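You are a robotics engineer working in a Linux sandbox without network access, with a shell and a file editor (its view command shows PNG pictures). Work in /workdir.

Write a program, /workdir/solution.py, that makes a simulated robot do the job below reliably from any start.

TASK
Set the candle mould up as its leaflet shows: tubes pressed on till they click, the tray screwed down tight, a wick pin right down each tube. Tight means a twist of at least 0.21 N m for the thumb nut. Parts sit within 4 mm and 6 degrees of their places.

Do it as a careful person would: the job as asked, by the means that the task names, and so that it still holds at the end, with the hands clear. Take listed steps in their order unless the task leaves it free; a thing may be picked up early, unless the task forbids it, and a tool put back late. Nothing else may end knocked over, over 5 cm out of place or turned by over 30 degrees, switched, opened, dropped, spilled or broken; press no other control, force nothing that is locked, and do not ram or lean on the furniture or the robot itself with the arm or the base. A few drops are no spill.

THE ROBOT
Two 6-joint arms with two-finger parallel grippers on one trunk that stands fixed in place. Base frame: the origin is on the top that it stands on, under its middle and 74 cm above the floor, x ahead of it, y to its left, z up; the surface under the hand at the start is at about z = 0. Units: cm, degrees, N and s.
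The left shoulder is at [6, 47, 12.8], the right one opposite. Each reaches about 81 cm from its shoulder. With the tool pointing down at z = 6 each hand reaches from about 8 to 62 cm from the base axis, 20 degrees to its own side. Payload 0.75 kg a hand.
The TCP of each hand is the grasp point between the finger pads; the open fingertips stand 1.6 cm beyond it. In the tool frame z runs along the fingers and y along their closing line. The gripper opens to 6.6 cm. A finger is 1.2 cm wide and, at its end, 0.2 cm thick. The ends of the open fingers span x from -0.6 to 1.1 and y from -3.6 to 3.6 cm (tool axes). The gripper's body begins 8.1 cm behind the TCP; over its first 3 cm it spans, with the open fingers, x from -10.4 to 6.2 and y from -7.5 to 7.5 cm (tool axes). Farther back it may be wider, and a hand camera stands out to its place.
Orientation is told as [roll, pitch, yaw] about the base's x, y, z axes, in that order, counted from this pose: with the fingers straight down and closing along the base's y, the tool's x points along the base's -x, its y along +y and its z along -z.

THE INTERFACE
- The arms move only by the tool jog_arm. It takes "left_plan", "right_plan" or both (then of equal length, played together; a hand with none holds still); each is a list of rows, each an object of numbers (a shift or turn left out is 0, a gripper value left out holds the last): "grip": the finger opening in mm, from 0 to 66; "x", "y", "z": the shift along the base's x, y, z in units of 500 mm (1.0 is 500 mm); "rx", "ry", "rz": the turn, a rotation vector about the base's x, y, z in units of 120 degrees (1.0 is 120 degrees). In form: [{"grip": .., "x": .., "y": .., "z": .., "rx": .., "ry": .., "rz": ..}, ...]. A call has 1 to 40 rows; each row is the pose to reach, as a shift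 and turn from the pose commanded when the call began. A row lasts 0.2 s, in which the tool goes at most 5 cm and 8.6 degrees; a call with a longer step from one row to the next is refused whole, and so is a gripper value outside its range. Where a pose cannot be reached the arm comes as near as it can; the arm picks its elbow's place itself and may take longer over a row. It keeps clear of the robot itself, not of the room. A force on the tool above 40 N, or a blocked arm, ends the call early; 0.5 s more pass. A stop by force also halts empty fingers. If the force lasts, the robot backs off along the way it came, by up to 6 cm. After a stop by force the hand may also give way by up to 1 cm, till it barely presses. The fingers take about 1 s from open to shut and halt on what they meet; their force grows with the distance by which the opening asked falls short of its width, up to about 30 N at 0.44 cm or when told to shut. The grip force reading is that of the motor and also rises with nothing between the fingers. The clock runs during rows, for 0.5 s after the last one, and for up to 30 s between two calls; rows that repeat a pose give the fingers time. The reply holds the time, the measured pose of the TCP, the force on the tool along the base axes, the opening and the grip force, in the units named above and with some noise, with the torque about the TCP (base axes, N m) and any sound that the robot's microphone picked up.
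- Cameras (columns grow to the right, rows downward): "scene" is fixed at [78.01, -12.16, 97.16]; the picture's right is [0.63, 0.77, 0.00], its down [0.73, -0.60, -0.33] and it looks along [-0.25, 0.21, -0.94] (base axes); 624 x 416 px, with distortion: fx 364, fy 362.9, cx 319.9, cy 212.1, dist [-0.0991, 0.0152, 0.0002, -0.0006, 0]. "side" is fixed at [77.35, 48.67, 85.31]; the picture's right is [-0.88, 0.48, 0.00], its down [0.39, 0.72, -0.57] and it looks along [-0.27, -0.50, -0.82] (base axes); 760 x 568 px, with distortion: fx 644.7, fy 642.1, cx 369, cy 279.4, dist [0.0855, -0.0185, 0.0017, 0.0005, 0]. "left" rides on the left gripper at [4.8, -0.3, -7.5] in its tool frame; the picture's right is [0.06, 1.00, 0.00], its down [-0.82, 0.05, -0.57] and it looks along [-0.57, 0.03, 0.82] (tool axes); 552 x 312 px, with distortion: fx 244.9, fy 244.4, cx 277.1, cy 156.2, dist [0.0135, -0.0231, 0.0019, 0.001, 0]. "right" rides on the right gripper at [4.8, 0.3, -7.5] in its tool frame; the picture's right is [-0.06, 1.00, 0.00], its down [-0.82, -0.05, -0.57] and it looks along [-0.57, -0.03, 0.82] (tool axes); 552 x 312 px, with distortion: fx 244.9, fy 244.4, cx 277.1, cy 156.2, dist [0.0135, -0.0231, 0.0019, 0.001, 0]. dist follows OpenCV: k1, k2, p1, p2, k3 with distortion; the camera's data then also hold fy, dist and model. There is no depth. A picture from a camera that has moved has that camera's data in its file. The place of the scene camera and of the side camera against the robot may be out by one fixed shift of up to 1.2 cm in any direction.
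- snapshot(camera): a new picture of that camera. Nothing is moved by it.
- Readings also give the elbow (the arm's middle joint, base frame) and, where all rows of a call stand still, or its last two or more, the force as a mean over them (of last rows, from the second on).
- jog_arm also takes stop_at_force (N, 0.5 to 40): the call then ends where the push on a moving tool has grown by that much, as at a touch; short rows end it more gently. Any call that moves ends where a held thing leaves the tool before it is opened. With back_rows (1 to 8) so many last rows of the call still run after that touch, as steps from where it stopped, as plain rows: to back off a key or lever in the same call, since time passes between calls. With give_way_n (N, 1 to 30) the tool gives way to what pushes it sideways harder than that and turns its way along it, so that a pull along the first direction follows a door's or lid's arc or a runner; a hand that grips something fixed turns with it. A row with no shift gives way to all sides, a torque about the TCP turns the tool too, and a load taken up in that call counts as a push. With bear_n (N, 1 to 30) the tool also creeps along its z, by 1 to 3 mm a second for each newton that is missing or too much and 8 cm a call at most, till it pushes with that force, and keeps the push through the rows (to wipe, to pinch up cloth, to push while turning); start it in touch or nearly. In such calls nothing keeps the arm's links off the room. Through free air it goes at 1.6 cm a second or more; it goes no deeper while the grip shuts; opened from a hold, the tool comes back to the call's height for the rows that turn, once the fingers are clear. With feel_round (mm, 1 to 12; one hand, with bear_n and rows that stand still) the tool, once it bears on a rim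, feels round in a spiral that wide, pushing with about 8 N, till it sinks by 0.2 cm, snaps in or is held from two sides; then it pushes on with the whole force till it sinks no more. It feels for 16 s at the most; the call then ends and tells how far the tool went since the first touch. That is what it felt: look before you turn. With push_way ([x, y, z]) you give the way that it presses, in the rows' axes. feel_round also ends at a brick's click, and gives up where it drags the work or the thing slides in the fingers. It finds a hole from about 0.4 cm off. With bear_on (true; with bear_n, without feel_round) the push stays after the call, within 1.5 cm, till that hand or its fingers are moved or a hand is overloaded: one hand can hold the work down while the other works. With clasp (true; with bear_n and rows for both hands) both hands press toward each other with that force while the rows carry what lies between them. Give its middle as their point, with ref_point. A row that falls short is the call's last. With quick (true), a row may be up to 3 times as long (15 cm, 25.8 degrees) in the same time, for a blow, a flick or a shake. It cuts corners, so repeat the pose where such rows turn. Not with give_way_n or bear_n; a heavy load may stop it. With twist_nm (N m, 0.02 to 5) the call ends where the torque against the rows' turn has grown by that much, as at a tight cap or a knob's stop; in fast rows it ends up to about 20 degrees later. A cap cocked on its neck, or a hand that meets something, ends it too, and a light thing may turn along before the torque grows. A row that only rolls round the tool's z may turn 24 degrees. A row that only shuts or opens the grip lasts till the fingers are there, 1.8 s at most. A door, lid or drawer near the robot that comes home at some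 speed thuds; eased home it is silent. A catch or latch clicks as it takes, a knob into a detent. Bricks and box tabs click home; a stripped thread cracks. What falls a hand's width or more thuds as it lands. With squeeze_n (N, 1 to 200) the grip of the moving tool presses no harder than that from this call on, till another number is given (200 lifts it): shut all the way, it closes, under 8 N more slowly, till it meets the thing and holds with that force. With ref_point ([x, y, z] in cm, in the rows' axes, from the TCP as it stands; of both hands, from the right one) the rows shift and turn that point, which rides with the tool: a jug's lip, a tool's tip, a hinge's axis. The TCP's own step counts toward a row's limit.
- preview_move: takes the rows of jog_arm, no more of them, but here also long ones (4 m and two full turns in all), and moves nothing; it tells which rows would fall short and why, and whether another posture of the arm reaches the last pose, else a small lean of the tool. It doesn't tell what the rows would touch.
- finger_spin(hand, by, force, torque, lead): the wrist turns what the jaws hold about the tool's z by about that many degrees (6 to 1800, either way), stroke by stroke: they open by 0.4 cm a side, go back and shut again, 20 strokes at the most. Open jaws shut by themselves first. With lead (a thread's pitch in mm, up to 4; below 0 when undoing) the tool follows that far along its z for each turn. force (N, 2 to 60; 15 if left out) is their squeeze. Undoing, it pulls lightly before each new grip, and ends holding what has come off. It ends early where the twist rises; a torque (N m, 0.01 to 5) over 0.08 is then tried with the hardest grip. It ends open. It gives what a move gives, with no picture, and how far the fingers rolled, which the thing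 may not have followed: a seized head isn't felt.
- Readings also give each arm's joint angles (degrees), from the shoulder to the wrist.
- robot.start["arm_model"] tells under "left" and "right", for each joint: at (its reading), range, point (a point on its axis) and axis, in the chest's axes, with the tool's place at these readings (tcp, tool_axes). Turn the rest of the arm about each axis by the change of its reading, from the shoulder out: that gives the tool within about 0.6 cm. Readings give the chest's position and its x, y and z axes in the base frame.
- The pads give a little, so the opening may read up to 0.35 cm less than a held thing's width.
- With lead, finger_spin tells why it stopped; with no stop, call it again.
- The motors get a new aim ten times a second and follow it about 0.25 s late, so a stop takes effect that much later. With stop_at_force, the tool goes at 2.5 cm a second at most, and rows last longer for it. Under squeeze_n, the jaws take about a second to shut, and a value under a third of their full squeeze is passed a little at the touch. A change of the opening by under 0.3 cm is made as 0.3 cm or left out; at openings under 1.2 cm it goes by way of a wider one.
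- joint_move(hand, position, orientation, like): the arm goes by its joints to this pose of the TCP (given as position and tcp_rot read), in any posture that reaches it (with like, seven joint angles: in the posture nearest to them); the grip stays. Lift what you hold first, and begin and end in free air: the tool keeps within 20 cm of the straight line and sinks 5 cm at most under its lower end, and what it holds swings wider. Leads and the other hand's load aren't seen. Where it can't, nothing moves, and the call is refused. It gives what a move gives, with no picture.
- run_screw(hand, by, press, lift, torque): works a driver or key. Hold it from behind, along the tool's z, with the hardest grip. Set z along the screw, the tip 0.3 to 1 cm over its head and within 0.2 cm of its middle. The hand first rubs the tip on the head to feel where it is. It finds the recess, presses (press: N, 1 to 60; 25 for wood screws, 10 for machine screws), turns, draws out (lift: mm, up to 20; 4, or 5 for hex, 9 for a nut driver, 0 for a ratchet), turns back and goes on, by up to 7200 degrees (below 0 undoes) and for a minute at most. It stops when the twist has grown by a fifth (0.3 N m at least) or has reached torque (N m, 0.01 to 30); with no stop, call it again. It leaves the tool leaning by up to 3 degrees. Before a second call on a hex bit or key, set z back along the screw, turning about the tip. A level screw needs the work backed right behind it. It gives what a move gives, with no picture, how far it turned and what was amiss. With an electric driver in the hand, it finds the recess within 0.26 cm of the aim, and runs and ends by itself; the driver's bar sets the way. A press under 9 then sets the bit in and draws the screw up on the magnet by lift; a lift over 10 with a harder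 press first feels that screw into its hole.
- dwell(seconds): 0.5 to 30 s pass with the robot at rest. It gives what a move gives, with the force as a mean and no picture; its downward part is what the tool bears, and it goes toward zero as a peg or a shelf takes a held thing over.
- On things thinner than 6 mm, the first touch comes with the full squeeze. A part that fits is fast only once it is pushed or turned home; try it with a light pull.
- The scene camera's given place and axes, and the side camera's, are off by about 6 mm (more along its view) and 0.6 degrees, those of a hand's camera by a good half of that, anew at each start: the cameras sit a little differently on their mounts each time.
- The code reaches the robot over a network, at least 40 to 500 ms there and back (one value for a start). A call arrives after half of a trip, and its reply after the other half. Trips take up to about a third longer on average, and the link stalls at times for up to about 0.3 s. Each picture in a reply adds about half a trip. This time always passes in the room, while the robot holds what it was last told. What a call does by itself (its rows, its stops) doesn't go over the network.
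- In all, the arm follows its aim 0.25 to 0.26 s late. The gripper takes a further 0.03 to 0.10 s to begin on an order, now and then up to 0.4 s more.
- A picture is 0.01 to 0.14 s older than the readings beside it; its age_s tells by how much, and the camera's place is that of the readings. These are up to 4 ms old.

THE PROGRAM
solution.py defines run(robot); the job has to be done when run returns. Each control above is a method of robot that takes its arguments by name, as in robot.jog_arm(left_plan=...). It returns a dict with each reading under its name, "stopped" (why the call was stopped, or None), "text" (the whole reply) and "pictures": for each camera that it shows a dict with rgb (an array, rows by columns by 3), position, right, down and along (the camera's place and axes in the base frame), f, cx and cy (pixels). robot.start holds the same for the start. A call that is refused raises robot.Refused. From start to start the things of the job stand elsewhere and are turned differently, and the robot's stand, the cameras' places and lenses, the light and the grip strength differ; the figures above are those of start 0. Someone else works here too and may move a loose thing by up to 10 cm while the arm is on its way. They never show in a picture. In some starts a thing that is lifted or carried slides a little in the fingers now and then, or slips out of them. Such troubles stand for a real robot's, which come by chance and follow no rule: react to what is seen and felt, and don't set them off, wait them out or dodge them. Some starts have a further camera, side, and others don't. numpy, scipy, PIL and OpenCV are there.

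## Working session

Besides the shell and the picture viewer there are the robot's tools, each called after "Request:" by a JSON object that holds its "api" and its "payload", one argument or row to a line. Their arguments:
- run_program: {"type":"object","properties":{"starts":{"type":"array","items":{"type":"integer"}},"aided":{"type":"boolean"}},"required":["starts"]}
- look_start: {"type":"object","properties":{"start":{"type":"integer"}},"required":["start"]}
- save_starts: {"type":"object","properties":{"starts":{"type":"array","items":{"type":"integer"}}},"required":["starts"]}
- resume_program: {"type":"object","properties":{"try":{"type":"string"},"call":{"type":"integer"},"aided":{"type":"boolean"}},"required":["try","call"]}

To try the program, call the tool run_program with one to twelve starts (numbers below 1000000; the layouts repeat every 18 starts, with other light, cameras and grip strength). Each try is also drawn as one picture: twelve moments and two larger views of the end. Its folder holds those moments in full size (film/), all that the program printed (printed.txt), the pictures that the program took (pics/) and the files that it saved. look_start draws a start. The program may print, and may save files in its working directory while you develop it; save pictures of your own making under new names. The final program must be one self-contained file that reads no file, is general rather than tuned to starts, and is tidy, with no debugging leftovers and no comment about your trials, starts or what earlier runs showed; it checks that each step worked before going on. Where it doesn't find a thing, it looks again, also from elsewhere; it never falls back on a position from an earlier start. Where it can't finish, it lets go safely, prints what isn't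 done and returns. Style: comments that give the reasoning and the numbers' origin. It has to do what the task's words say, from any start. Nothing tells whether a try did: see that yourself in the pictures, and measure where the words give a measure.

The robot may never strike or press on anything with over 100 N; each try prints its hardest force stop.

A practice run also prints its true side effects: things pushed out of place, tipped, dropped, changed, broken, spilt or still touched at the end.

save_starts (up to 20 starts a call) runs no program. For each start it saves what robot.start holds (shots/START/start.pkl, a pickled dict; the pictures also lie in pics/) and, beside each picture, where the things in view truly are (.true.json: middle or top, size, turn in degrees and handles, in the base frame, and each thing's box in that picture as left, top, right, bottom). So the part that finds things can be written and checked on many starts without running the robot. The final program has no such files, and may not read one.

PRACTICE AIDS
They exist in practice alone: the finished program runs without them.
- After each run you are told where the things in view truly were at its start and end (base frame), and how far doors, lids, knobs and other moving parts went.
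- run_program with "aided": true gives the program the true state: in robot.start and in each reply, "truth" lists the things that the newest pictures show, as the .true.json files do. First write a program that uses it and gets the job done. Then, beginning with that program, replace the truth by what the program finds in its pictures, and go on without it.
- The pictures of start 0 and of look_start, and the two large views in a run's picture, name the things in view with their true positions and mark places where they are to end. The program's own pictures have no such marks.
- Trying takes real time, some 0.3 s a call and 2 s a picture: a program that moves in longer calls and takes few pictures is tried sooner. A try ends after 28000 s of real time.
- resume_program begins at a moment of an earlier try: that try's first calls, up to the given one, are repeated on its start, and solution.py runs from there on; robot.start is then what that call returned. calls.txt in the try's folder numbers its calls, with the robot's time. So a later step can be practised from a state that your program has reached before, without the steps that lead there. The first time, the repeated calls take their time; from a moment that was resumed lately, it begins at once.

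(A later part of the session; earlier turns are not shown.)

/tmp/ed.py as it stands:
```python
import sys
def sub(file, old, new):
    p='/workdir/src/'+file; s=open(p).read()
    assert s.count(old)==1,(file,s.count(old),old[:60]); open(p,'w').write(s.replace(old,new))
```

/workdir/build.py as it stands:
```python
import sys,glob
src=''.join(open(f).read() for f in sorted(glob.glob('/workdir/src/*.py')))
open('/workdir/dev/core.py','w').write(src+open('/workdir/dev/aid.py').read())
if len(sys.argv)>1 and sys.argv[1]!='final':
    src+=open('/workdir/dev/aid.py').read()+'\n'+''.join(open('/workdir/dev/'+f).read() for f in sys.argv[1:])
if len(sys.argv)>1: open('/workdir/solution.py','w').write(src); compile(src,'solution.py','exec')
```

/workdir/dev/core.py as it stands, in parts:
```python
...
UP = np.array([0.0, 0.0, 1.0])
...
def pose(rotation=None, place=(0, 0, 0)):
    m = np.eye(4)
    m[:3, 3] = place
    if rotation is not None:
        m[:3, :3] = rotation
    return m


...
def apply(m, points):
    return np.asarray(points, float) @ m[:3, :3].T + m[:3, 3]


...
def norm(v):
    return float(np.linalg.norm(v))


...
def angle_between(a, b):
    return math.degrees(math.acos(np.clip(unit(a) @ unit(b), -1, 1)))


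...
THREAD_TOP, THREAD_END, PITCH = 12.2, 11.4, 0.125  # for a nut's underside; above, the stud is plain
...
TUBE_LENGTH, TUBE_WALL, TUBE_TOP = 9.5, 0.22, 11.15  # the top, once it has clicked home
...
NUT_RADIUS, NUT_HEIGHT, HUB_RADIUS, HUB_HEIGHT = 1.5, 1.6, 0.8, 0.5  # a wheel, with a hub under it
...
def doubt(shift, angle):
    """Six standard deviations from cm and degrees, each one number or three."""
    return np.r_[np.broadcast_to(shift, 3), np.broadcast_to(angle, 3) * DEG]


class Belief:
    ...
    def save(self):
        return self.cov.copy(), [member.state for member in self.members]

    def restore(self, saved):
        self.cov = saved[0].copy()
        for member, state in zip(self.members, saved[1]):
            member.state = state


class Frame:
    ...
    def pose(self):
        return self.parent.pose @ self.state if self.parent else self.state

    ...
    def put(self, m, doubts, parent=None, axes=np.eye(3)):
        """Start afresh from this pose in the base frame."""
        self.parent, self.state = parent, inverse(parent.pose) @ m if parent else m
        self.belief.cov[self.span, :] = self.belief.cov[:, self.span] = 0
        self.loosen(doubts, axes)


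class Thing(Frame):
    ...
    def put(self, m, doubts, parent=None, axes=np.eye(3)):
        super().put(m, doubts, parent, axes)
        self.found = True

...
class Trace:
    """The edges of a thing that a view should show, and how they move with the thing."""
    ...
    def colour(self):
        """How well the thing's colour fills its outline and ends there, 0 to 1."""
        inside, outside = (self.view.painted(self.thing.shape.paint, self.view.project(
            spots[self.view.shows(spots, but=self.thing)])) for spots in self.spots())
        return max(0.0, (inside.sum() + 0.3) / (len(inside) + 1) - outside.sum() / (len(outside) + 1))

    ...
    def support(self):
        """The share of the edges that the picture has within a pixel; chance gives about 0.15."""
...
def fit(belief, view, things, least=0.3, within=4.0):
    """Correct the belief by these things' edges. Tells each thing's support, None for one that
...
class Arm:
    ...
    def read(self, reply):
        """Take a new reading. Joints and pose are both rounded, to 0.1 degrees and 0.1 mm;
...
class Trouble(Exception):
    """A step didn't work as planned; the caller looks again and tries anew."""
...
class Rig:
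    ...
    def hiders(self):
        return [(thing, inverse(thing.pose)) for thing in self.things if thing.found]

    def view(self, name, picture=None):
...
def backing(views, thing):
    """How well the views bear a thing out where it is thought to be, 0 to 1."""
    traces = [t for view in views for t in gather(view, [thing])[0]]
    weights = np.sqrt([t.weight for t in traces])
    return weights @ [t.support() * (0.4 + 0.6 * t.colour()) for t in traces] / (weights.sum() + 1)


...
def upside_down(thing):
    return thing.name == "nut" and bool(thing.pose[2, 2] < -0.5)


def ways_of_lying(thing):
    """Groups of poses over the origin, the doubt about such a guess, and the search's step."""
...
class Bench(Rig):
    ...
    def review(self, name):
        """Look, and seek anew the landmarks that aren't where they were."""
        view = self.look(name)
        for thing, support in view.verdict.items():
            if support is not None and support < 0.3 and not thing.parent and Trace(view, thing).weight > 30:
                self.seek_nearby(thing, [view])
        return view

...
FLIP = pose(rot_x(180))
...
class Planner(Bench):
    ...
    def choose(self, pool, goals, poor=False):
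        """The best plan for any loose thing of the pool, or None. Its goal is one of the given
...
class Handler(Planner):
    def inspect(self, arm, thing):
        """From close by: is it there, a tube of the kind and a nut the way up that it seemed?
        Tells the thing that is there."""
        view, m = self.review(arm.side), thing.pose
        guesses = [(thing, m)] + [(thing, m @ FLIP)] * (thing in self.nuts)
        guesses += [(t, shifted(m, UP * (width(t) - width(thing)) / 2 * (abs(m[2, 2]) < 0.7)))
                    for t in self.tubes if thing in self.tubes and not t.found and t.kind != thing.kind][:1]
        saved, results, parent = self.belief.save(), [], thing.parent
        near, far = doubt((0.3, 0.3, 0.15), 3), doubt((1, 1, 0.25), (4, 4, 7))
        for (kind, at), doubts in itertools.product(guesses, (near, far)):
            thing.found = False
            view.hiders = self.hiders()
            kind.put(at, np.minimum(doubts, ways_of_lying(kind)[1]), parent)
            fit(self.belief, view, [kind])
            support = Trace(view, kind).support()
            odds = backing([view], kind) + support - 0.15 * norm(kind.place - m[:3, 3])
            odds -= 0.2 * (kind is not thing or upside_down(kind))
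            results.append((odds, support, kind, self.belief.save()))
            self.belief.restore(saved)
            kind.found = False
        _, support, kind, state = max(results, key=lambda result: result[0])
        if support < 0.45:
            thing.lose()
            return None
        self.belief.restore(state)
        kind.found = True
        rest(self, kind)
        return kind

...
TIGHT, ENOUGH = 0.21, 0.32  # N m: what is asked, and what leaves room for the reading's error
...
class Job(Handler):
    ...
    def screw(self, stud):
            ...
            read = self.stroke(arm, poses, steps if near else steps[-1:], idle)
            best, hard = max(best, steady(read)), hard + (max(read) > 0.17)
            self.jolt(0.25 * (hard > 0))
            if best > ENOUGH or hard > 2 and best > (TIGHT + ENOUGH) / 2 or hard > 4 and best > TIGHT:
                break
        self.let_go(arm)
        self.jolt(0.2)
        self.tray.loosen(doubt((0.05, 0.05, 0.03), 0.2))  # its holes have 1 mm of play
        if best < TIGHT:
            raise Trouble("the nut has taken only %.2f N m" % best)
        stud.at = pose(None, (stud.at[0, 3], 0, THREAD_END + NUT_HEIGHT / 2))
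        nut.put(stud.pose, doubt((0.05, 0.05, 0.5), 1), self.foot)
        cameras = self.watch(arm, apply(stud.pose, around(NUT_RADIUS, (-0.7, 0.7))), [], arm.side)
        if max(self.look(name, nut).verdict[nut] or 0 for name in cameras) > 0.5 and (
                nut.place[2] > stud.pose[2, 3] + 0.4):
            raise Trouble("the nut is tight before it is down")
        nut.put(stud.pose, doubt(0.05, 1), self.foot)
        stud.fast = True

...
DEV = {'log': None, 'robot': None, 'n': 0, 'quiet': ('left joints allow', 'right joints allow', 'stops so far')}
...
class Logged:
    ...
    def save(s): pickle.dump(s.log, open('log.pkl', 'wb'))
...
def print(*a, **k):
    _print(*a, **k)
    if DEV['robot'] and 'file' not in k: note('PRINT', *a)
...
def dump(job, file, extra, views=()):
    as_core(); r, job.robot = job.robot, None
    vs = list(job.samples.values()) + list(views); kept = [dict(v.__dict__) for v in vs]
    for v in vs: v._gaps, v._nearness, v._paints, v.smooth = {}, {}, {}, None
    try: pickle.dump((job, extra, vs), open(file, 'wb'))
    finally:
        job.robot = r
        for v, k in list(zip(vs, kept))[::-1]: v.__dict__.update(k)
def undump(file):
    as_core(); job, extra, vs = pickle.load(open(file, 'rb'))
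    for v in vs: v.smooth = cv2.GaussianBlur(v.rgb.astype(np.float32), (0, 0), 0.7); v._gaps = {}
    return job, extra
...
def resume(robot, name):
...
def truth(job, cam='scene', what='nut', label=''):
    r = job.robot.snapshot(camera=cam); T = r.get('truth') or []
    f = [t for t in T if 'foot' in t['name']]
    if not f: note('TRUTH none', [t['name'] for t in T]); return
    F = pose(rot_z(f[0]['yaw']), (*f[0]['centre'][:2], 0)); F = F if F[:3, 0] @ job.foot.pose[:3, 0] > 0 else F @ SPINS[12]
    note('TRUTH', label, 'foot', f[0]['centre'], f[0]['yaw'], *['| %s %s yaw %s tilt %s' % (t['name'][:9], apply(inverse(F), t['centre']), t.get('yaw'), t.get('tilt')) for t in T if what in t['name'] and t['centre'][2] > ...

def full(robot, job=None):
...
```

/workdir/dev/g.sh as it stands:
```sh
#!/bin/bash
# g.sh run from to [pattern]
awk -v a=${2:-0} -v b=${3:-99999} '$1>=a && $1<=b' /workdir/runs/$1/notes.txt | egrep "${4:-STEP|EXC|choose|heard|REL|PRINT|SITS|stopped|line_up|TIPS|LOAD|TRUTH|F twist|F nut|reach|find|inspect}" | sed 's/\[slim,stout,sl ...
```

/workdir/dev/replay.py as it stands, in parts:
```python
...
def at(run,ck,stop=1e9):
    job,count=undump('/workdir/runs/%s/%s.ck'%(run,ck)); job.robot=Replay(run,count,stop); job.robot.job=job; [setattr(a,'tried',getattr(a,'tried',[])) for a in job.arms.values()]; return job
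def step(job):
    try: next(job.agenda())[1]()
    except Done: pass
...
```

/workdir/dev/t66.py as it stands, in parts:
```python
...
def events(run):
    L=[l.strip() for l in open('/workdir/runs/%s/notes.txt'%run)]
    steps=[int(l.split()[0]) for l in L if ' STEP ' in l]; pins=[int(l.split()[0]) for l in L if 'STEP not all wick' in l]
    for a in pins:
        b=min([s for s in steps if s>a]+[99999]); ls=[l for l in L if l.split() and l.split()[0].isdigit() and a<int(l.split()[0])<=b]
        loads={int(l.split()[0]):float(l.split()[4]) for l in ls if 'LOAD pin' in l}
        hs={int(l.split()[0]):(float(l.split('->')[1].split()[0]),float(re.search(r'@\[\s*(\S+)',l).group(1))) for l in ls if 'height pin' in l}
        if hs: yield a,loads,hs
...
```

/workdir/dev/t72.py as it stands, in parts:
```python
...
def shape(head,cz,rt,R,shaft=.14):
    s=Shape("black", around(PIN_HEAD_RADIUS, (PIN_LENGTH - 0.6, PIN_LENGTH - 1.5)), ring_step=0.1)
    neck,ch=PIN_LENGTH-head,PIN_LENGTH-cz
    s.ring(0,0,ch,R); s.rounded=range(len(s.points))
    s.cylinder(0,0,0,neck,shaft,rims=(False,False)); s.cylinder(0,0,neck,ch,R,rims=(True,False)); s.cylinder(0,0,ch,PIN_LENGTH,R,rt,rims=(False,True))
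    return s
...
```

View /workdir/view/a.png

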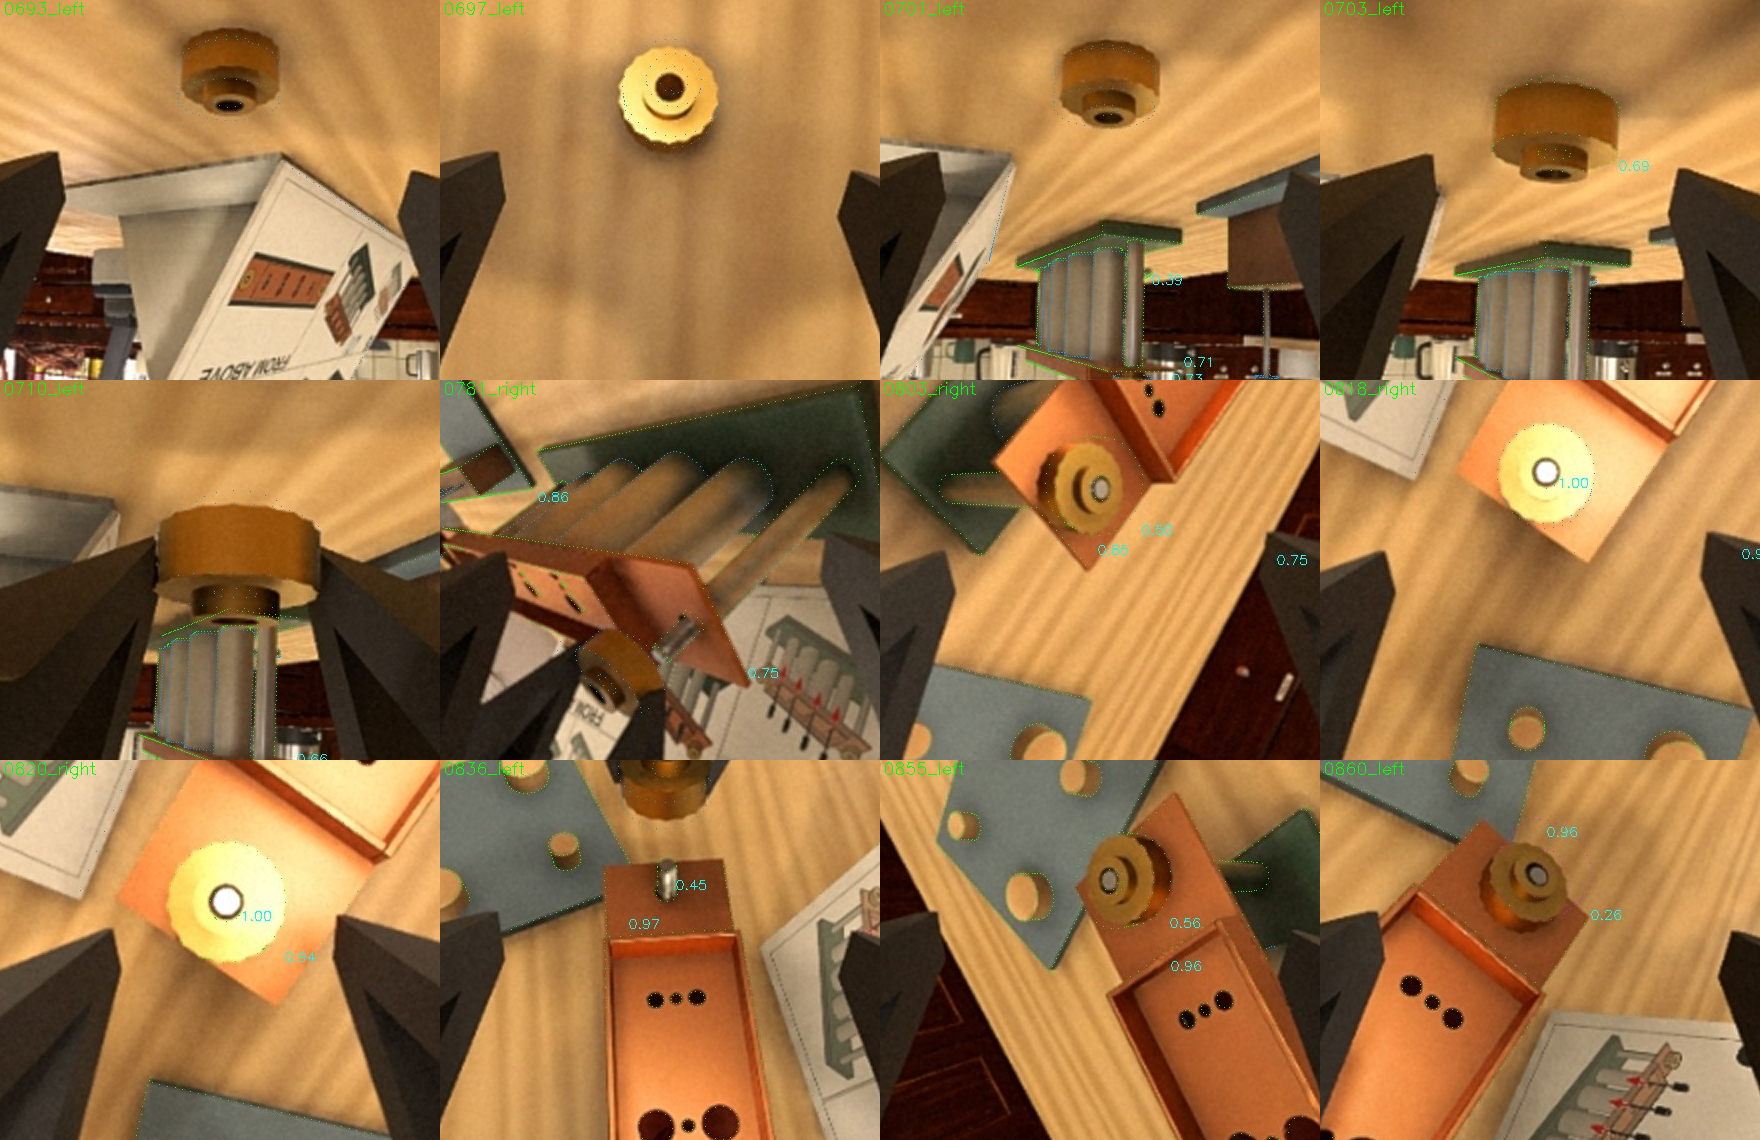

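```bash
cd /workdir; cat dev/replay.py; grep -n -A95 "^class Trace" src/c_vision.py; grep -n -A22 "^def rest" src/*.py; grep -l -E "put_down (left|right) \[.* 1\.5 ?\]" runs/*/notes.txt
```

```text
from core import *
import core, glob, json
class Done(BaseException): pass
class Replay:
    """Gives back the logged replies of a run, in order."""
    class Refused(Exception): pass
    def __init__(s, run, count=0, stop=1e9):
        d='/workdir/runs/%s/'%run; L=pickle.load(open(d+'log.pkl','rb')); s.start=L[0][2]; s.stop=stop
        pics=[f for f in sorted(glob.glob(d+'pics/*.png'),key=lambda f:int(os.path.basename(f).split('_')[0])) if not os.path.basename(f).startswith('000')]
        pics=iter(pics); s.calls={l[4]:(l[0],l[1],l[2] if l[0]!='snapshot' else next(pics)) for l in L[1:]}
        s.count=count; s.time=0
    def picture(s,n):
        f=s.calls[n][2]; p={k:np.array(v) if isinstance(v,list) else v for k,v in json.load(open(f[:-4]+'.json')).items()}; p['rgb']=cv2.imread(f)[...,::-1].copy(); return p
    def __getattr__(s,name):
        def f(**k):
            if s.count>=s.stop: raise Done()
            if name!='snapshot' and s.calls[s.count+1][0]=='snapshot': return s.last
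            while name=='snapshot' and s.calls[s.count+1][0]!='snapshot':
                s.count+=1; [a.read(s.calls[s.count][2]) for a in s.job.arms.values()]
            s.count+=1; n,kk,r=s.calls[s.count]
            if n!='snapshot': s.last=r; return r
            assert n==name,(s.count,n,name)
            if n=='snapshot':
                assert kk==k,(kk,k); return {'pictures':{k['camera']:s.picture(s.count)}}
            return r
        return f
def at(run,ck,stop=1e9):
    job,count=undump('/workdir/runs/%s/%s.ck'%(run,ck)); job.robot=Replay(run,count,stop); job.robot.job=job; [setattr(a,'tried',getattr(a,'tried',[])) for a in job.arms.values()]; return job
def step(job):
    try: next(job.agenda())[1]()
    except Done: pass
def save(view,things,file='../view/a.png',scale=2): cv2.imwrite(file,overlay(view,things,scale))
303:class Trace:
304-    """The edges of a thing that a view should show, and how they move with the thing."""
305-
306-    def __init__(self, view, thing, anywhere=None):
307-        m = thing.pose if anywhere is None else anywhere
308-        eye = apply(inverse(m), view.eye)
309-        points, steps = thing.shape.edges(eye)
310-        ok = ~thing.shape.hides(points, eye, -0.02)
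311-        if anywhere is None:
312-            ok[ok] = view.shows(apply(m, points[ok]), but=thing)
313-        self.points = apply(m, points[ok])
314-        self.uv = view.project(self.points)
315-        along = 20 * (view.project(apply(m, points[ok] + steps[ok] / 20)) - self.uv)
316-        self.lengths = np.linalg.norm(along, axis=1).clip(1e-6)
317-        self.normals = along[:, ::-1] * (1, -1) / self.lengths[:, None]
318-        self.weights = np.minimum(self.lengths / 3, 1)  # points under 3 pixels apart tell the same
319-        self.thing, self.view, self.weight, self.pose = thing, view, self.weights.sum(), m
320-
321-    def spots(self):
322-        """Points on the thing that should have its colour, and points round it that shouldn't."""
323-        shape, back = self.thing.shape, inverse(self.pose)
324-        eye = apply(back, self.view.eye)
325-        points, steps = (p[::len(self.points) // 40 + 1] for p in shape.edges(eye))
326-        aside = np.cross(steps, points - eye)
327-        off = 0.2 + 1.5 * norm(eye) / self.view.focal[0]  # beyond the blur of the outline
328-        aside *= off / np.linalg.norm(aside, axis=1, keepdims=True).clip(1e-9)
329-        halo = np.vstack([points + aside, points - aside])
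330-        halo = halo[~shape.hides(2 * halo - eye, eye, off / 2)]
331-        return apply(self.pose, shape.spots[~shape.hides(shape.spots, eye, -0.05)]), apply(self.pose, halo)
332-
333-    def colour(self):
334-        """How well the thing's colour fills its outline and ends there, 0 to 1."""
335-        inside, outside = (self.view.painted(self.thing.shape.paint, self.view.project(
336-            spots[self.view.shows(spots, but=self.thing)])) for spots in self.spots())
337-        return max(0.0, (inside.sum() + 0.3) / (len(inside) + 1) - outside.sum() / (len(outside) + 1))
338-
339-    def motion(self):
340-        """N x 2 x 6: pixels for a shift and turn about the origin."""
341-        by_shift = np.stack([(self.view.project(self.points + e) - self.uv) * 100
342-                             for e in np.eye(3) / 100], -1)
343-        return np.concatenate([by_shift, np.cross(self.points[:, None], by_shift)], -1)
344-
345-    def support(self):
346-        """The share of the edges that the picture has within a pixel; chance gives about 0.15."""
347-        if self.weight < 3:
348-            return 0.0
349-        at = self.view.way(self.normals), *np.round(self.uv.T[::-1]).astype(int)
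350-        there = self.view.gaps(self.thing.shape.paint)[at]
351-        return float(self.weights @ (there < 1.2) / self.weight)
352-
353-
354-def gather(view, things):
355-    view.pose = view.camera.pose
356-    view.hiders = [(thing, inverse(thing.pose)) for thing, _ in view.hiders]
357-    traces = [t for t in (Trace(view, thing) for thing in things) if t.weight >= 6]
358-    camera = view.camera.jacobian()
359-    return traces, np.vstack([t.thing.jacobian() - camera for t in traces] or [camera[:0]])
360-
361-
362-def search(belief, view, things, within):
363-    """Draw guesses from the doubt and anneal them onto the edges, so that the fit that follows
364-    starts within a pixel or two. Tells by how many pixels the edges were moved."""
365-    traces, jacobian = gather(view, things)
366-    if not traces:
367-        return 0.0
368-    values, vectors = np.linalg.eigh(jacobian @ belief.cov @ jacobian.T)
369-    values = values.clip(1e-12)
370-    root = vectors * np.sqrt(values)
371-    moves = np.concatenate([t.motion() @ root[6 * k:6 * k + 6] for k, t in enumerate(traces)])
372-    uv, normals, weights = (np.concatenate([getattr(t, name) for t in traces])
373-                            for name in ("uv", "normals", "weights"))
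374-    total, thin = weights.sum(), slice(None, None, len(uv) // 300 + 1)
375-    moves, uv, normals, weights = moves[thin], uv[thin], normals[thin], weights[thin] / weights[thin].sum()
376-    across = np.einsum("ni,nik->nk", normals * np.sqrt(weights)[:, None], moves)
377-    _, pixels, modes = np.linalg.svd(across, full_matrices=False)
378-    pixels, modes = pixels[pixels > 0.3][:8], modes[pixels > 0.3][:8]
379-    if not len(pixels) or pixels[0] < 0.8:
380-        return 0.0
381-    most = within * view.focal[0] / norm(traces[0].points.mean(0) - view.eye)
382-    pixels, modes = np.minimum(pixels, most), modes * np.minimum(1, most / pixels)[:, None]
383-    moves = (moves @ modes.T).reshape(-1, len(modes)).T.astype(np.float32)
384-    ways, gain, paint = view.way(normals), min(60.0, 0.7 * total), traces[0].thing.shape.paint
385-    random = np.random.default_rng(len(uv))
386-    guesses = random.standard_normal((1600 if pixels[0] > 3 else 400, len(modes))) * 1.3
387-    guesses[0] = 0
388-    for blur in [b for b in (5, 2.5, 2.5) if b < pixels[0]] + [1.2, 1.2]:
389-        at = uv.astype(np.float32) + (guesses.astype(np.float32) @ moves).reshape(len(guesses), -1, 2)
390-        score = gain * view.nearness(paint, blur, ways, at) @ weights - (guesses ** 2).sum(1) / 2
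391-        best = guesses[np.argsort(-score)[:25]]
392-        scatter = random.standard_normal((500, len(modes))) * np.minimum(0.5, 0.5 * blur / pixels)
393-        guesses = np.vstack([best, np.tile(best, (20, 1)) + scatter])
394-    belief.correct(belief.cov @ jacobian.T @ (vectors / np.sqrt(values)) @ modes.T @ best[0])
395-    return norm(best[0] * pixels)
396-
397-
398-def refine(belief, view, things, before):
src/e_find.py:25:def rest(rig, thing):
src/e_find.py-26-    """A loose thing touches the ground somewhere, which tells its distance better than its size."""
src/e_find.py-27-    points = apply(thing.pose, thing.shape.points)
src/e_find.py-28-    gaps = points[:, 2] - ground(rig, thing, points * (1, 1, 0), 0.3)
src/e_find.py-29-    gaps = np.where(gaps > -0.5, gaps, points[:, 2])  # beside a board, not in it
src/e_find.py-30-    if gaps.min() < 0.5 and not thing.shape.boxes and not thing.parent:
src/e_find.py-31-        rig.belief.learn(thing.shifts(points[gaps.argmin()])[2:], [-gaps.min()], [0.06])
src/e_find.py-32-
src/e_find.py-33-
src/e_find.py-34-def sweep(rig, views, thing, poses, region, step):
src/e_find.py-35-    """Scores and poses of the best places. Over a tile a thing's outline keeps its looks."""
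src/e_find.py-36-    side, paint, guesses = 12 if len(views) > 1 else 20, thing.shape.paint, []
src/e_find.py-37-    tile = grid(np.arange(0, side, step), np.arange(0, side, step), [0])
src/e_find.py-38-    xs, ys = (np.arange(a, b - 1, side) + side / 2 for a, b in (region[:2], region[2:]))
src/e_find.py-39-    for x, y in itertools.product(xs, ys):
src/e_find.py-40-        offsets = tile - tile.mean(0)
src/e_find.py-41-        offsets[:, 2] = ground(rig, thing, offsets + (x, y, 0))
src/e_find.py-42-        offsets = offsets[np.isfinite(offsets[:, 2])]
src/e_find.py-43-        scores = np.zeros((len(poses), len(offsets)))
src/e_find.py-44-        for view in views:
src/e_find.py-45-            middle = apply(poses[0], thing.middle) + (x, y, 0)
src/e_find.py-46-            depth, at = (middle - view.eye) @ view.pose[:3, 2], view.project(middle + offsets)
src/e_find.py-47-            if depth < 8 or not ((at > -20) & (at < view.size + 20)).all(1).any():
```

```bash
cd /workdir; grep -h -E "put_down" runs/0[34]*/notes.txt | cut -c1-80 | head -20; mkdir -p /tmp/ins; cat > dev/t70.py <<'E'
# dump every close inspection of a nut
from replay import *
import re, sys
core.note=lambda *a: None
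for run in sys.argv[1:]:
    txt=open('/workdir/runs/%s/notes.txt'%run).read().split('\n')
    cks=[int(l.split()[0]) for l in txt if 'STEP not both nuts' in l]
    for c in cks:
        ins=[int(l.split()[0]) for l in txt if 'inspect' in l and ' nut ->' in l and int(l.split()[0])>c]
        later=[x for x in cks if x>c]; ins=[i for i in ins if not later or i<=later[0]]
        if not ins: continue
        job=at(run,'c%04d'%c,ins[-1]); job.dropped=getattr(job,'dropped',None)
        orig=Handler.inspect
        def spy(self,arm,thing):
            rv=Bench.review
            def rev(s,name):
                v=rv(s,name); dump(s,'/tmp/ins/%s_%04d.pk'%(run,s.robot.count),(v,thing,arm),[v]); return v
            Bench.review=rev
            try: return orig(self,arm,thing)
            finally: Bench.review=rv
        Handler.inspect=spy
        try: step(job)
        except Exception as e: print(run,c,'ERR',repr(e)[:80])
        Handler.inspect=orig
E
cd dev; (OMP_NUM_THREADS=1 timeout 280 python3 t70.py 048_start112 048_start78 048_start104 046_start82 046_start94 044_start55 044_start65 &  OMP_NUM_THREADS=1 timeout 280 python3 t70.py 048_start98 048_start91 048_start100 046_start73 046_start80 046_start86 044_start71 044_start76; wait); ls /tmp/ins | tr '\n' ' '
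```

```text
 802 > put_down left [46.33 30.01  0.89]/180
 805 > put_down left [46.33 30.01  0.89]/180
 825 > put_down left [46.47 34.42  0.89]/180
 828 > put_down left [46.47 34.42  0.89]/180
 758 > put_down left [61.  20.   0.8]/180
 225 > put_down right [ 66.   -10.     4.75]/180
 628 > put_down left [61.  50.   0.8]/180
1215 > put_down left [31.87 29.11  1.3 ]/90
 258 > put_down right [ 51.   -10.     4.75]/180
 738 > put_down left [56.  20.   0.8]/180
 823 > put_down left [56.  15.   0.8]/180
 208 > put_down right [61.47 -2.26  0.  ]/180
 365 > put_down left [41.  20.   0.8]/180
 412 > put_down left [42.09 19.69  0.85]/178
 412 > put_down left [42.09 19.69  0.85]/178
 516 > put_down left [60.74 28.63  1.74]/178
 516 > put_down left [60.74 28.63  1.74]/178
 626 > put_down left [57.14  9.04  0.78]/175
 626 > put_down left [57.14  9.04  0.78]/175
 656 > put_down left [46.  45.   0.8]/180
044_start71 315 ERR AttributeError("'Job' object has no attribute 'failures'")
044_start71 565 ERR AttributeError("'Job' object has no attribute 'failures'")
044_start76 522 ERR AttributeError("'Job' object has no attribute 'failures'")
044_start76 779 ERR AttributeError("'Job' object has no attribute 'failures'")
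046_start73_0389.pk 046_start73_0631.pk 046_start80_0393.pk 046_start80_0656.pk 046_start80_0679.pk 046_start86_0458.pk 046_start86_0704.pk 048_start100_0314.pk 048_start100_0593.pk 048_start112_0403.pk 048_start112_0654.pk 048_start112_0670.pk 048_start112_0673.pk 048_start112_0693.pk 048_start112_0697.pk 048_start112_0701.pk 048_start112_0815.pk 048_start112_0818.pk 048_start78_0339.pk 048_start78_0343.pk 048_start78_0592.pk 048_start78_0595.pk 048_start78_0598.pk 048_start91_0313.pk 048_start91_0555.pk 048_start98_0336.pk 048_start98_0574.pk 048_start98_0600.pk 
```

```bash
cd /workdir/dev; cat > t71.py <<'E'
from core import *
import core, glob
core.note=lambda *a: None
def hyp(job,view,thing,at):
    saved=job.belief.save(); out=[]
    near, far = doubt((0.3, 0.3, 0.15), 3), doubt((1, 1, 0.25), (4, 4, 7))
    for d in (near,far):
        thing.found=False; view.hiders=job.hiders()
        thing.put(at,np.minimum(d,ways_of_lying(thing)[1]),None)
        fit(job.belief,view,[thing]); t=Trace(view,thing)
        low=apply(thing.pose,thing.shape.points)[:,2].min()
        out.append((backing([view],thing)+t.support()-.15*norm(thing.place-at[:3,3]),t.support(),t.colour(),t.weight*t.support(),low,angle_between(thing.pose[:3,2],UP)))
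        job.belief.restore(saved)
    return np.array(max(out))
for f in sorted(glob.glob('/tmp/ins/*.pk')):
    job,(view,thing,arm)=undump(f); m=thing.pose
    if upside_down(thing): m=m@FLIP
    print(f[9:-3].ljust(18),'sight %2.0f'%angle_between(view.eye-thing.place,UP),'up',hyp(job,view,thing,m),'down',hyp(job,view,thing,m@FLIP))
E
python3 t71.py
```

```text
046_start73_0389   sight  4 up [ 1.62  0.96  0.69 44.    0.77  1.62] down [  1.24   0.72   0.79  49.     1.07 177.  ]
046_start73_0631   sight 34 up [ 1.34  0.75  0.84 49.09 -0.08 39.17] down [  0.98   0.59   0.82  40.96  -0.2  141.14]
046_start80_0393   sight 17 up [ 1.63  0.93  0.85 57.84 -0.32  0.87] down [  1.2    0.67   0.87  52.6   -0.13 176.48]
046_start80_0656   sight 18 up [ 1.43  0.87  0.65 54.66 -0.27 40.68] down [  0.92   0.55   0.62  45.38  -0.39 139.81]
046_start80_0679   sight 47 up [ 1.55  0.92  0.68 59.64 -0.14  0.27] down [  1.04   0.64   0.66  55.     0.27 179.35]
046_start86_0458   sight  7 up [ 1.68  1.    0.67 48.37  0.74  1.55] down [  1.3    0.75   0.79  51.     0.88 174.22]
046_start86_0704   sight 46 up [ 1.59  0.93  0.73 51.    0.75  0.91] down [  1.02   0.62   0.68  47.     1.13 178.55]
048_start100_0314  sight  3 up [ 1.58  0.96  0.63 49.   -0.15  3.06] down [  1.16   0.7    0.63  48.     0.15 177.39]
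048_start100_0593  sight 34 up [ 1.13  0.64  0.83 40.77 -0.05 39.8 ] down [  0.83   0.5    0.8   33.72  -0.29 140.44]
048_start112_0403  sight  4 up [ 1.43  0.89  0.56 48.36 -0.26  8.65] down [  1.2    0.73   0.58  50.     0.07 175.9 ]
048_start112_0654  sight 72 up [ 1.29  0.87  0.34 57.22 -0.02  0.13] down [  0.87   0.63   0.29  43.85   0.43 179.62]
048_start112_0670  sight 75 up [ 1.38  0.88  0.48 57.01 -0.04  0.23] down [  1.06   0.69   0.54  47.61   0.43 179.45]
048_start112_0673  sight 65 up [ 1.57  0.92  0.74 61.28 -0.09  0.29] down [  1.03   0.64   0.67  47.51   0.32 179.63]
048_start112_0693  sight 64 up [ 1.08  0.7   0.57 47.56 -0.58  0.62] down [  1.3    0.8    0.59  60.51  -0.14 179.25]
048_start112_0697  sight 23 up [ 1.27  0.77  0.75 48.45 -0.66  1.58] down [  1.37   0.78   0.81  64.84  -0.28 179.64]
048_start112_0701  sight 63 up [ 1.31  0.81  0.63 54.19 -0.56  0.26] down [  1.45   0.88   0.65  66.07  -0.1  179.45]
048_start112_0815  sight  5 up [ 1.47  0.95  0.78 37.   10.55  9.71] down [  1.29   0.79   0.75  42.    11.14 174.07]
048_start112_0818  sight  5 up [ 1.45  0.97  0.4  31.45 10.56  5.59] down [  1.21   0.79   0.4   43.69  10.96 175.83]
048_start78_0339   sight 34 up [ 1.24  0.77  0.57 47.13 -0.13 19.45] down [  0.84   0.51   0.64  41.     0.11 162.13]
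048_start78_0343   sight 42 up [ 1.55  0.93  0.71 58.5  -0.27 13.02] down [  1.02   0.61   0.74  50.23   0.03 167.07]
048_start78_0592   sight 72 up [ 0.87  0.55  0.54 36.    0.18 30.63] down [  0.64   0.42   0.73  34.92   0.5  155.91]
048_start78_0595   sight  9 up [ 1.31  0.89  0.27 57.86 -0.26 48.42] down [  0.71   0.49   0.25  39.87  -0.2  146.74]
048_start78_0598   sight 27 up [ 1.41  0.86  0.61 54.3  -0.21 47.73] down [  0.89   0.55   0.61  45.17  -0.29 132.99]
048_start91_0313   sight  9 up [ 1.51  0.98  0.45 46.    0.65  6.26] down [  1.16   0.73   0.47  50.     0.92 172.44]
048_start91_0555   sight 34 up [ 1.2   0.67  0.85 44.21 -0.01 39.33] down [  0.76   0.45   0.85  31.58  -0.22 141.29]
048_start98_0336   sight 14 up [ 1.29  0.95  0.1  57.28 -0.23  1.48] down [  0.94   0.7    0.07  49.    -0.3  169.8 ]
048_start98_0574   sight 19 up [ 1.35  0.82  0.66 51.64 -0.29 40.31] down [  0.91   0.54   0.71  43.97  -0.44 140.9 ]
048_start98_0600   sight 46 up [ 1.5   0.88  0.72 56.82 -0.07  0.39] down [  1.03   0.63   0.69  54.     0.36 179.93]
```

```bash
cd /workdir; cat > /tmp/e2.py <<'E'
exec(open('/tmp/ed.py').read())
sub('h_hand.py', '''        """From close by: is it there, a tube of the kind and a nut the way up that it seemed?
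        Tells the thing that is there."""
        view, m = self.review(arm.side), thing.pose
        guesses = [(thing, m)] + [(thing, m @ FLIP)] * (thing in self.nuts)
''', '''        """From close by: is it there, a tube of the kind, and a nut on the table the way up that it
        seemed? Tells the thing that is there. A nut's hub shows only faint edges, brass on brass, so
        that guess gets a start."""
        view, m = self.review(arm.side), thing.pose
        guesses = [(thing, m)] + [(thing, m @ FLIP)] * (thing in self.nuts and bool(m[2, 3] < TUBE_TOP))
''')
sub('h_hand.py', '''            odds -= 0.2 * (kind is not thing or upside_down(kind))
''', '''            odds += 0.06 * upside_down(kind) - 0.2 * (kind is not thing)
''')
sub('i_job.py', '''        if best < TIGHT:
            raise Trouble("the nut has taken only %.2f N m" % best)
        stud.at = pose(None, (stud.at[0, 3], 0, THREAD_END + NUT_HEIGHT / 2))
''', '''        down = pose(None, (stud.at[0, 3], 0, THREAD_END + NUT_HEIGHT / 2))
        if not hard:  # with its hub up, a nut slides down over the thread
            nut.put(self.foot.pose @ down @ FLIP, doubt(0.2, 2))
            stud.thing = None
            raise Trouble("the nut turns freely")
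        if best < TIGHT:
            raise Trouble("the nut has taken only %.2f N m" % best)
        stud.at = down
''')
E
python3 /tmp/e2.py; awk 'length>110{print FILENAME": "FNR}' src/*.py; cat > dev/q13.py <<'E'
def run(robot):
    robot, job = resume(robot, 'c0685'); job.failures = 1; DEV['most'] = 2
    job.screw = lambda stud: truth(job) or sys.exit
    full(robot, job)
E
python3 build.py q13.py; cd dev; python3 - <<'E'
from core import *
import core, glob
for f in sorted(glob.glob('/tmp/ins/*.pk')):
    job,(view,thing,arm)=undump(f); job.review=lambda n: view; core.note=lambda *a: None
    r=job.inspect(arm,thing); print(f[13:-3], r and int(angle_between(r.pose[:3,2],UP)), end=' | ')
core.note=print
job,c=undump('/workdir/runs/048_start112/c1276.ck'); stud=[s for s in job.studs if not s.fast][0]; nut=stud.thing
nut.put(job.foot.pose @ pose(None, (stud.at[0, 3], 0, THREAD_END + NUT_HEIGHT / 2)) @ FLIP, doubt(0.2, 2)); stud.thing=None
job.choose([nut],[stud])
E
```

```text
start73_0389 1 | start73_0631 39 | start80_0393 0 | start80_0656 40 | start80_0679 0 | start86_0458 1 | start86_0704 0 | start100_0314 2 | start100_0593 39 | start112_0403 8 | start112_0654 0 | start112_0670 0 | start112_0673 0 | start112_0693 179 | start112_0697 179 | start112_0701 179 | start112_0815 7 | start112_0818 5 | start78_0339 19 | start78_0343 12 | start78_0592 30 | start78_0595 48 | start78_0598 47 | start91_0313 4 | start91_0555 39 | start98_0336 0 | start98_0574 40 | start98_0600 0 |   choose [nut] [@[-13.1   0.   13. ]] -> Plan(13.9 right nut take 1.7 [44.04 -7.74 13.12]/40 give 0.8 [ 42.22 -44.14   2.31]/50) goal @[ 42.  -45.    1.5] (8.9s)
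```

Request:
{"api": "resume_program", "payload": {
  "try": "048_start112",
  "call": 685
}}

```text
start 112: the program ran to its end; ended at 1545 s after 0 calls; force stops 0; side effects: none; picture: runs/049_start112/film.png
truly, at the start (base frame, cm): candle mould foot middle [45.3, 5.4, 6.6], turned 83.0 degrees; pouring tray middle [61.4, 8.3, 0.8], turned 88.0 degrees; wick pin middle [50.7, 29.3, 6.9], turned 86.0 degrees; wick pin middle [51.0, 33.7, 6.9], turned 86.0 degrees; wick pin middle [51.3, 38.1, 6.9], turned 86.0 degrees; wick pin middle [51.6, 42.5, 6.9], turned 86.0 degrees; slim mould tube middle [60.5, -22.6, 2.3], turned 61.0 degrees; stout mould tube middle [57.7, -17.2, 5.7], turned 104.0 degrees; stout mould tube middle [45.1, -24.1, 2.8], turned 124.0 degrees; slim mould tube middle [49.3, -10.3, 1.4], turned -76.0 degrees; thumb nut middle [44.3, 43.4, 0.8], turned 14.0 degrees; thumb nut middle [43.7, 34.5, 0.8], turned 162.0 degrees; candle mould leaflet middle [26.5, 10.7, 13.3], turned 92.0 degrees; tube board middle [54.4, -22.6, 1.3], turned 104.0 degrees; wick pin board middle [55.7, 35.5, 2.7], turned 86.0 degrees
truly, at the end (base frame, cm): candle mould foot middle [45.1, 5.6, 6.6], turned 84.0 degrees; pouring tray middle [45.1, 5.7, 11.9], turned 84.0 degrees; wick pin middle [50.7, 29.3, 6.9], turned 86.0 degrees; wick pin middle [51.0, 33.7, 6.9], turned 86.0 degrees; wick pin middle [51.3, 38.1, 6.9], turned 86.0 degrees; wick pin middle [51.6, 42.5, 6.9], turned 86.0 degrees; slim mould tube middle [44.3, -2.1, 6.4], turned -83.0 degrees; stout mould tube middle [45.3, 8.4, 6.4], turned 114.0 degrees; stout mould tube middle [44.8, 2.8, 6.4], turned -67.0 degrees; slim mould tube middle [45.8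, 13.4, 6.4], turned -36.0 degrees; thumb nut middle [37.0, 41.1, 0.8], turned -148.0 degrees; thumb nut middle [46.4, 18.5, 12.2], turned 105.0 degrees; wick pin board middle [55.7, 35.5, 2.7], turned 86.0 degrees; candle mould leaflet middle [26.5, 10.7, 13.3], turned 92.0 degrees
Traceback (most recent call last):
  File "solution.py", line 2651, in full
    try: left = job.work(); print('LEFT', left, 'time %.0f real %.0f' % (robot.time, time.time() - robot.t0))
                ~~~~~~~~^^
  File "solution.py", line 2426, in work
    step()
    ~~~~^^
  File "solution.py", line 2643, in go
    try: n[0] += 1; checkpoint(job, 'c%04d' % robot.count); note('STEP', what)
                    ~~~~~~~~~~^^^^^^^^^^^^^^^^^^^^^^^^^^^^
  File "solution.py", line 2584, in checkpoint
    r = job.robot; dump(job, '%s.ck' % name, r.count); note('CHECKPOINT', name, 'time %.0f real %.0f' % (r.time, time.time() - r.t0))
                   ~~~~^^^^^^^^^^^^^^^^^^^^^^^^^^^^^^
  File "solution.py", line 2575, in dump
    try: pickle.dump((job, extra, vs), open(file, 'wb'))
         ~~~~~~~~~~~^^^^^^^^^^^^^^^^^^^^^^^^^^^^^^^^^^^^
AttributeError: Can't get local object 'run.<locals>.<lambda>'
```

```bash
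cd /workdir; cat > dev/q13.py <<'E'
def run(robot):
    robot, job = resume(robot, 'c0685'); job.failures = 1; DEV['most'] = 3
    def stop(self, stud): raise SystemError('at screw')
    Job.screw = stop
    full(robot, job)
E
python3 build.py q13.py
```

```text
(no output)
```

Request:
{"api": "resume_program", "payload": {
  "try": "048_start112",
  "call": 685
}}

```text
start 112: the program crashed; ended at 1545 s after 0 calls; force stops 0; side effects: none; picture: runs/050_start112/film.png
truly, at the start (base frame, cm): candle mould foot middle [45.3, 5.4, 6.6], turned 83.0 degrees; pouring tray middle [61.4, 8.3, 0.8], turned 88.0 degrees; wick pin middle [50.7, 29.3, 6.9], turned 86.0 degrees; wick pin middle [51.0, 33.7, 6.9], turned 86.0 degrees; wick pin middle [51.3, 38.1, 6.9], turned 86.0 degrees; wick pin middle [51.6, 42.5, 6.9], turned 86.0 degrees; slim mould tube middle [60.5, -22.6, 2.3], turned 61.0 degrees; stout mould tube middle [57.7, -17.2, 5.7], turned 104.0 degrees; stout mould tube middle [45.1, -24.1, 2.8], turned 124.0 degrees; slim mould tube middle [49.3, -10.3, 1.4], turned -76.0 degrees; thumb nut middle [44.3, 43.4, 0.8], turned 14.0 degrees; thumb nut middle [43.7, 34.5, 0.8], turned 162.0 degrees; candle mould leaflet middle [26.5, 10.7, 13.3], turned 92.0 degrees; tube board middle [54.4, -22.6, 1.3], turned 104.0 degrees; wick pin board middle [55.7, 35.5, 2.7], turned 86.0 degrees
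truly, at the end (base frame, cm): candle mould foot middle [45.1, 5.6, 6.6], turned 84.0 degrees; pouring tray middle [45.1, 5.7, 11.9], turned 84.0 degrees; wick pin middle [50.7, 29.3, 6.9], turned 86.0 degrees; wick pin middle [51.0, 33.7, 6.9], turned 86.0 degrees; wick pin middle [51.3, 38.1, 6.9], turned 86.0 degrees; wick pin middle [51.6, 42.5, 6.9], turned 86.0 degrees; slim mould tube middle [44.3, -2.1, 6.4], turned -83.0 degrees; stout mould tube middle [45.3, 8.4, 6.4], turned 114.0 degrees; stout mould tube middle [44.8, 2.8, 6.4], turned -67.0 degrees; slim mould tube middle [45.8, 13.4, 6.4], turned -36.0 degrees; thumb nut middle [37.0, 41.1, 0.8], turned -148.0 degrees; thumb nut middle [46.4, 18.5, 12.2], turned 105.0 degrees; wick pin board middle [55.7, 35.5, 2.7], turned 86.0 degrees; candle mould leaflet middle [26.5, 10.7, 13.3], turned 92.0 degrees
Traceback (most recent call last):
  File "solution.py", line 2657, in run
    robot, job = resume(robot, 'c0685'); job.failures = 1; DEV['most'] = 3
                 ~~~~~~^^^^^^^^^^^^^^^^
  File "solution.py", line 2607, in resume
    robot, job = start_job(robot, f)
                 ~~~~~~~~~^^^^^^^^^^
  File "solution.py", line 2588, in start_job
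    job, count = undump(ck); robot = Logged(robot, count); job.robot = robot
                 ~~~~~~^^^^
  File "solution.py", line 2580, in undump
    as_core(); job, extra, vs = pickle.load(open(file, 'rb'))
                                ~~~~~~~~~~~^^^^^^^^^^^^^^^^^^
EOFError: Ran out of input
```

```bash
cd /workdir; rm -f runs/049_start112/c0685.ck
```

```text
(no output)
```

Request:
{"api": "resume_program", "payload": {
  "try": "048_start112",
  "call": 685
}}

```text
start 112: the program ran to its end; ended at 1706 s after 68 calls; force stops 0; side effects: none; picture: runs/051_start112/film.png
truly, at the start (base frame, cm): candle mould foot middle [45.3, 5.4, 6.6], turned 83.0 degrees; pouring tray middle [61.4, 8.3, 0.8], turned 88.0 degrees; wick pin middle [50.7, 29.3, 6.9], turned 86.0 degrees; wick pin middle [51.0, 33.7, 6.9], turned 86.0 degrees; wick pin middle [51.3, 38.1, 6.9], turned 86.0 degrees; wick pin middle [51.6, 42.5, 6.9], turned 86.0 degrees; slim mould tube middle [60.5, -22.6, 2.3], turned 61.0 degrees; stout mould tube middle [57.7, -17.2, 5.7], turned 104.0 degrees; stout mould tube middle [45.1, -24.1, 2.8], turned 124.0 degrees; slim mould tube middle [49.3, -10.3, 1.4], turned -76.0 degrees; thumb nut middle [44.3, 43.4, 0.8], turned 14.0 degrees; thumb nut middle [43.7, 34.5, 0.8], turned 162.0 degrees; candle mould leaflet middle [26.5, 10.7, 13.3], turned 92.0 degrees; tube board middle [54.4, -22.6, 1.3], turned 104.0 degrees; wick pin board middle [55.7, 35.5, 2.7], turned 86.0 degrees
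truly, at the end (base frame, cm): candle mould foot middle [45.1, 5.6, 6.6], turned 84.0 degrees; pouring tray middle [45.1, 5.7, 11.9], turned 84.0 degrees; wick pin middle [50.7, 29.3, 6.9], turned 86.0 degrees; wick pin middle [51.0, 33.7, 6.9], turned 86.0 degrees; wick pin middle [51.3, 38.1, 6.9], turned 86.0 degrees; wick pin middle [51.6, 42.5, 6.9], turned 86.0 degrees; slim mould tube middle [44.3, -2.2, 6.4], turned -83.0 degrees; stout mould tube middle [45.3, 8.4, 6.4], turned 114.0 degrees; stout mould tube middle [44.8, 2.8, 6.4], turned -67.0 degrees; slim mould tube middle [45.9, 13.4, 6.4], turned -36.0 degrees; thumb nut middle [43.7, -7.3, 13.0], turned -3.0 degrees; thumb nut middle [46.4, 18.5, 12.2], turned 105.0 degrees; tube board middle [54.3, -22.7, 1.3], turned 104.0 degrees; candle mould leaflet middle [26.5, 10.7, 13.3], turned 92.0 degrees; wick pin board middle [55.7, 35.5, 2.7], turned 86.0 degrees
Traceback (most recent call last):
  File "solution.py", line 2651, in full
    try: left = job.work(); print('LEFT', left, 'time %.0f real %.0f' % (robot.time, time.time() - robot.t0))
                ~~~~~~~~^^
  File "solution.py", line 2426, in work
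    step()
    ~~~~^^
  File "solution.py", line 2647, in go
    try: step()
         ~~~~^^
  File "solution.py", line 2658, in stop
    def stop(self, stud): raise SystemError('at screw')
                          ^^^^^^^^^^^^^^^^^^^^^^^^^^^^^
SystemError: at screw
```

```bash
cd /workdir; W=150 dev/g.sh 051_start112 685 760 '> take|inspect|put_down|PRINT|SITS|thud' | cut -c1-150; python3 build.py final; wc -l solution.py; grep -n -i -E "trial|earlier|debug|pickle|open\(|truth|\bstart [0-9]|TODO|note\(" solution.py; sed -n 1,40p solution.py; python3 - <<'E'
import ast,sys
src=open('/workdir/solution.py').read(); t=ast.parse(src)
names=[n.id for n in ast.walk(t) if isinstance(n,ast.Name) and isinstance(n.ctx,ast.Load)]+[n.attr for n in ast.walk(t) if isinstance(n,ast.Attribute)]
defs=[n.name for n in ast.walk(t) if isinstance(n,(ast.FunctionDef,ast.ClassDef))]+[x.id for n in t.body if isinstance(n,ast.Assign) for tg in n.targets for x in ast.walk(tg) if isinstance(x,ast.Name)]
print('unused',[d for d in defs if d not in names and not d.startswith('__')])
E
cd dev; cat > t72.py <<'E'
from replay import *
import resource, core
core.note=lambda *a: None
job=at('048_start104','c0000',130)
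t=time.time()
step(job); print(resource.getrusage(0).ru_maxrss/1e3, time.time()-t)
step(job); print(resource.getrusage(0).ru_maxrss/1e3, time.time()-t)
E
timeout 200 python3 t72.py 2>&1 | tail -3; free -m | head -2
```

```text
 690 > take Plan(12.6 left nut take 3.4 [37.22 41.8 1.91]/49 give 6.5 [43.46 -6.79 14.2 ]/50) goal @[-13.1 0. 13. ]
 693 inspect left nut -> nut (0.9s)
 693 > take Plan(22.5 left nut take 2.3 [37.08 41.86 1.62]/39 give 1.6 [44.48 47.28 2.31]/50) goal @[45. 48. 1.5]
 697 inspect left nut -> nut (0.7s)
 705 > put_down left [45. 48. 1.5]/90
 712 > take Plan(10.0 left nut take 0.7 [45.68 48.94 2. ]/40 give 6.5 [43.45 -6.76 14.2 ]/50) goal @[-13.1 0. 13. ]
 716 inspect left nut -> nut (0.7s)
 753 SITS True
2442 solution.py
496:        """The correction that leads from an earlier state to the present one."""
1258:            near, earlier = (3, stops[:-1]) if arm.q[2] > STRETCHED else (0.7, stops[:-2])
1259:            if len(stops) > 10 or any(apart(m, arm.pose)[0] < near for m in earlier):
"""Set the candle mould up: tubes, tray, thumb nuts, wick pins, in the leaflet's order."""
import collections
import contextlib
import copy
import functools
import itertools
import math

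import cv2
import numpy as np
from scipy.linalg import block_diag
from scipy.spatial.distance import cdist
from scipy.spatial.transform import Rotation

# ---------------------------------------------------------------------------------------------
# Geometry. Lengths are in cm, angles in degrees, poses are 4x4 matrices. Small corrections are
# 6-vectors: a shift, then a rotation vector in radians.
# ---------------------------------------------------------------------------------------------
UP = np.array([0.0, 0.0, 1.0])
DEG = math.pi / 180


def rot_x(a):
    c, s = math.cos(a * DEG), math.sin(a * DEG)
    return np.array([[1, 0, 0], [0, c, -s], [0, s, c]])


def rot_y(a):
    c, s = math.cos(a * DEG), math.sin(a * DEG)
    return np.array([[c, 0, s], [0, 1, 0], [-s, 0, c]])


def rot_z(a):
    c, s = math.cos(a * DEG), math.sin(a * DEG)
    return np.array([[c, -s, 0], [s, c, 0], [0, 0, 1]])


def turn(vector):
    return cv2.Rodrigues(np.array(vector, float))[0]

unused ['wrap', 'run']
406.692 25.31283712387085
406.692 48.58777952194214
               total        used        free      shared  buff/cache   available
Mem:            3984         402        3397          13         465        3582
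```

```bash
cd /workdir; grep -n -B2 -A4 "def wrap" src/*.py; grep -n "wrap\b" src/*.py
```

```text
src/a_geom.py-80-
src/a_geom.py-81-
src/a_geom.py:82:def wrap(a):
src/a_geom.py-83-    return (a + 180) % 360 - 180
src/a_geom.py-84-
src/a_geom.py-85-
src/a_geom.py-86-def angle_between(a, b):
src/a_geom.py:82:def wrap(a):
```

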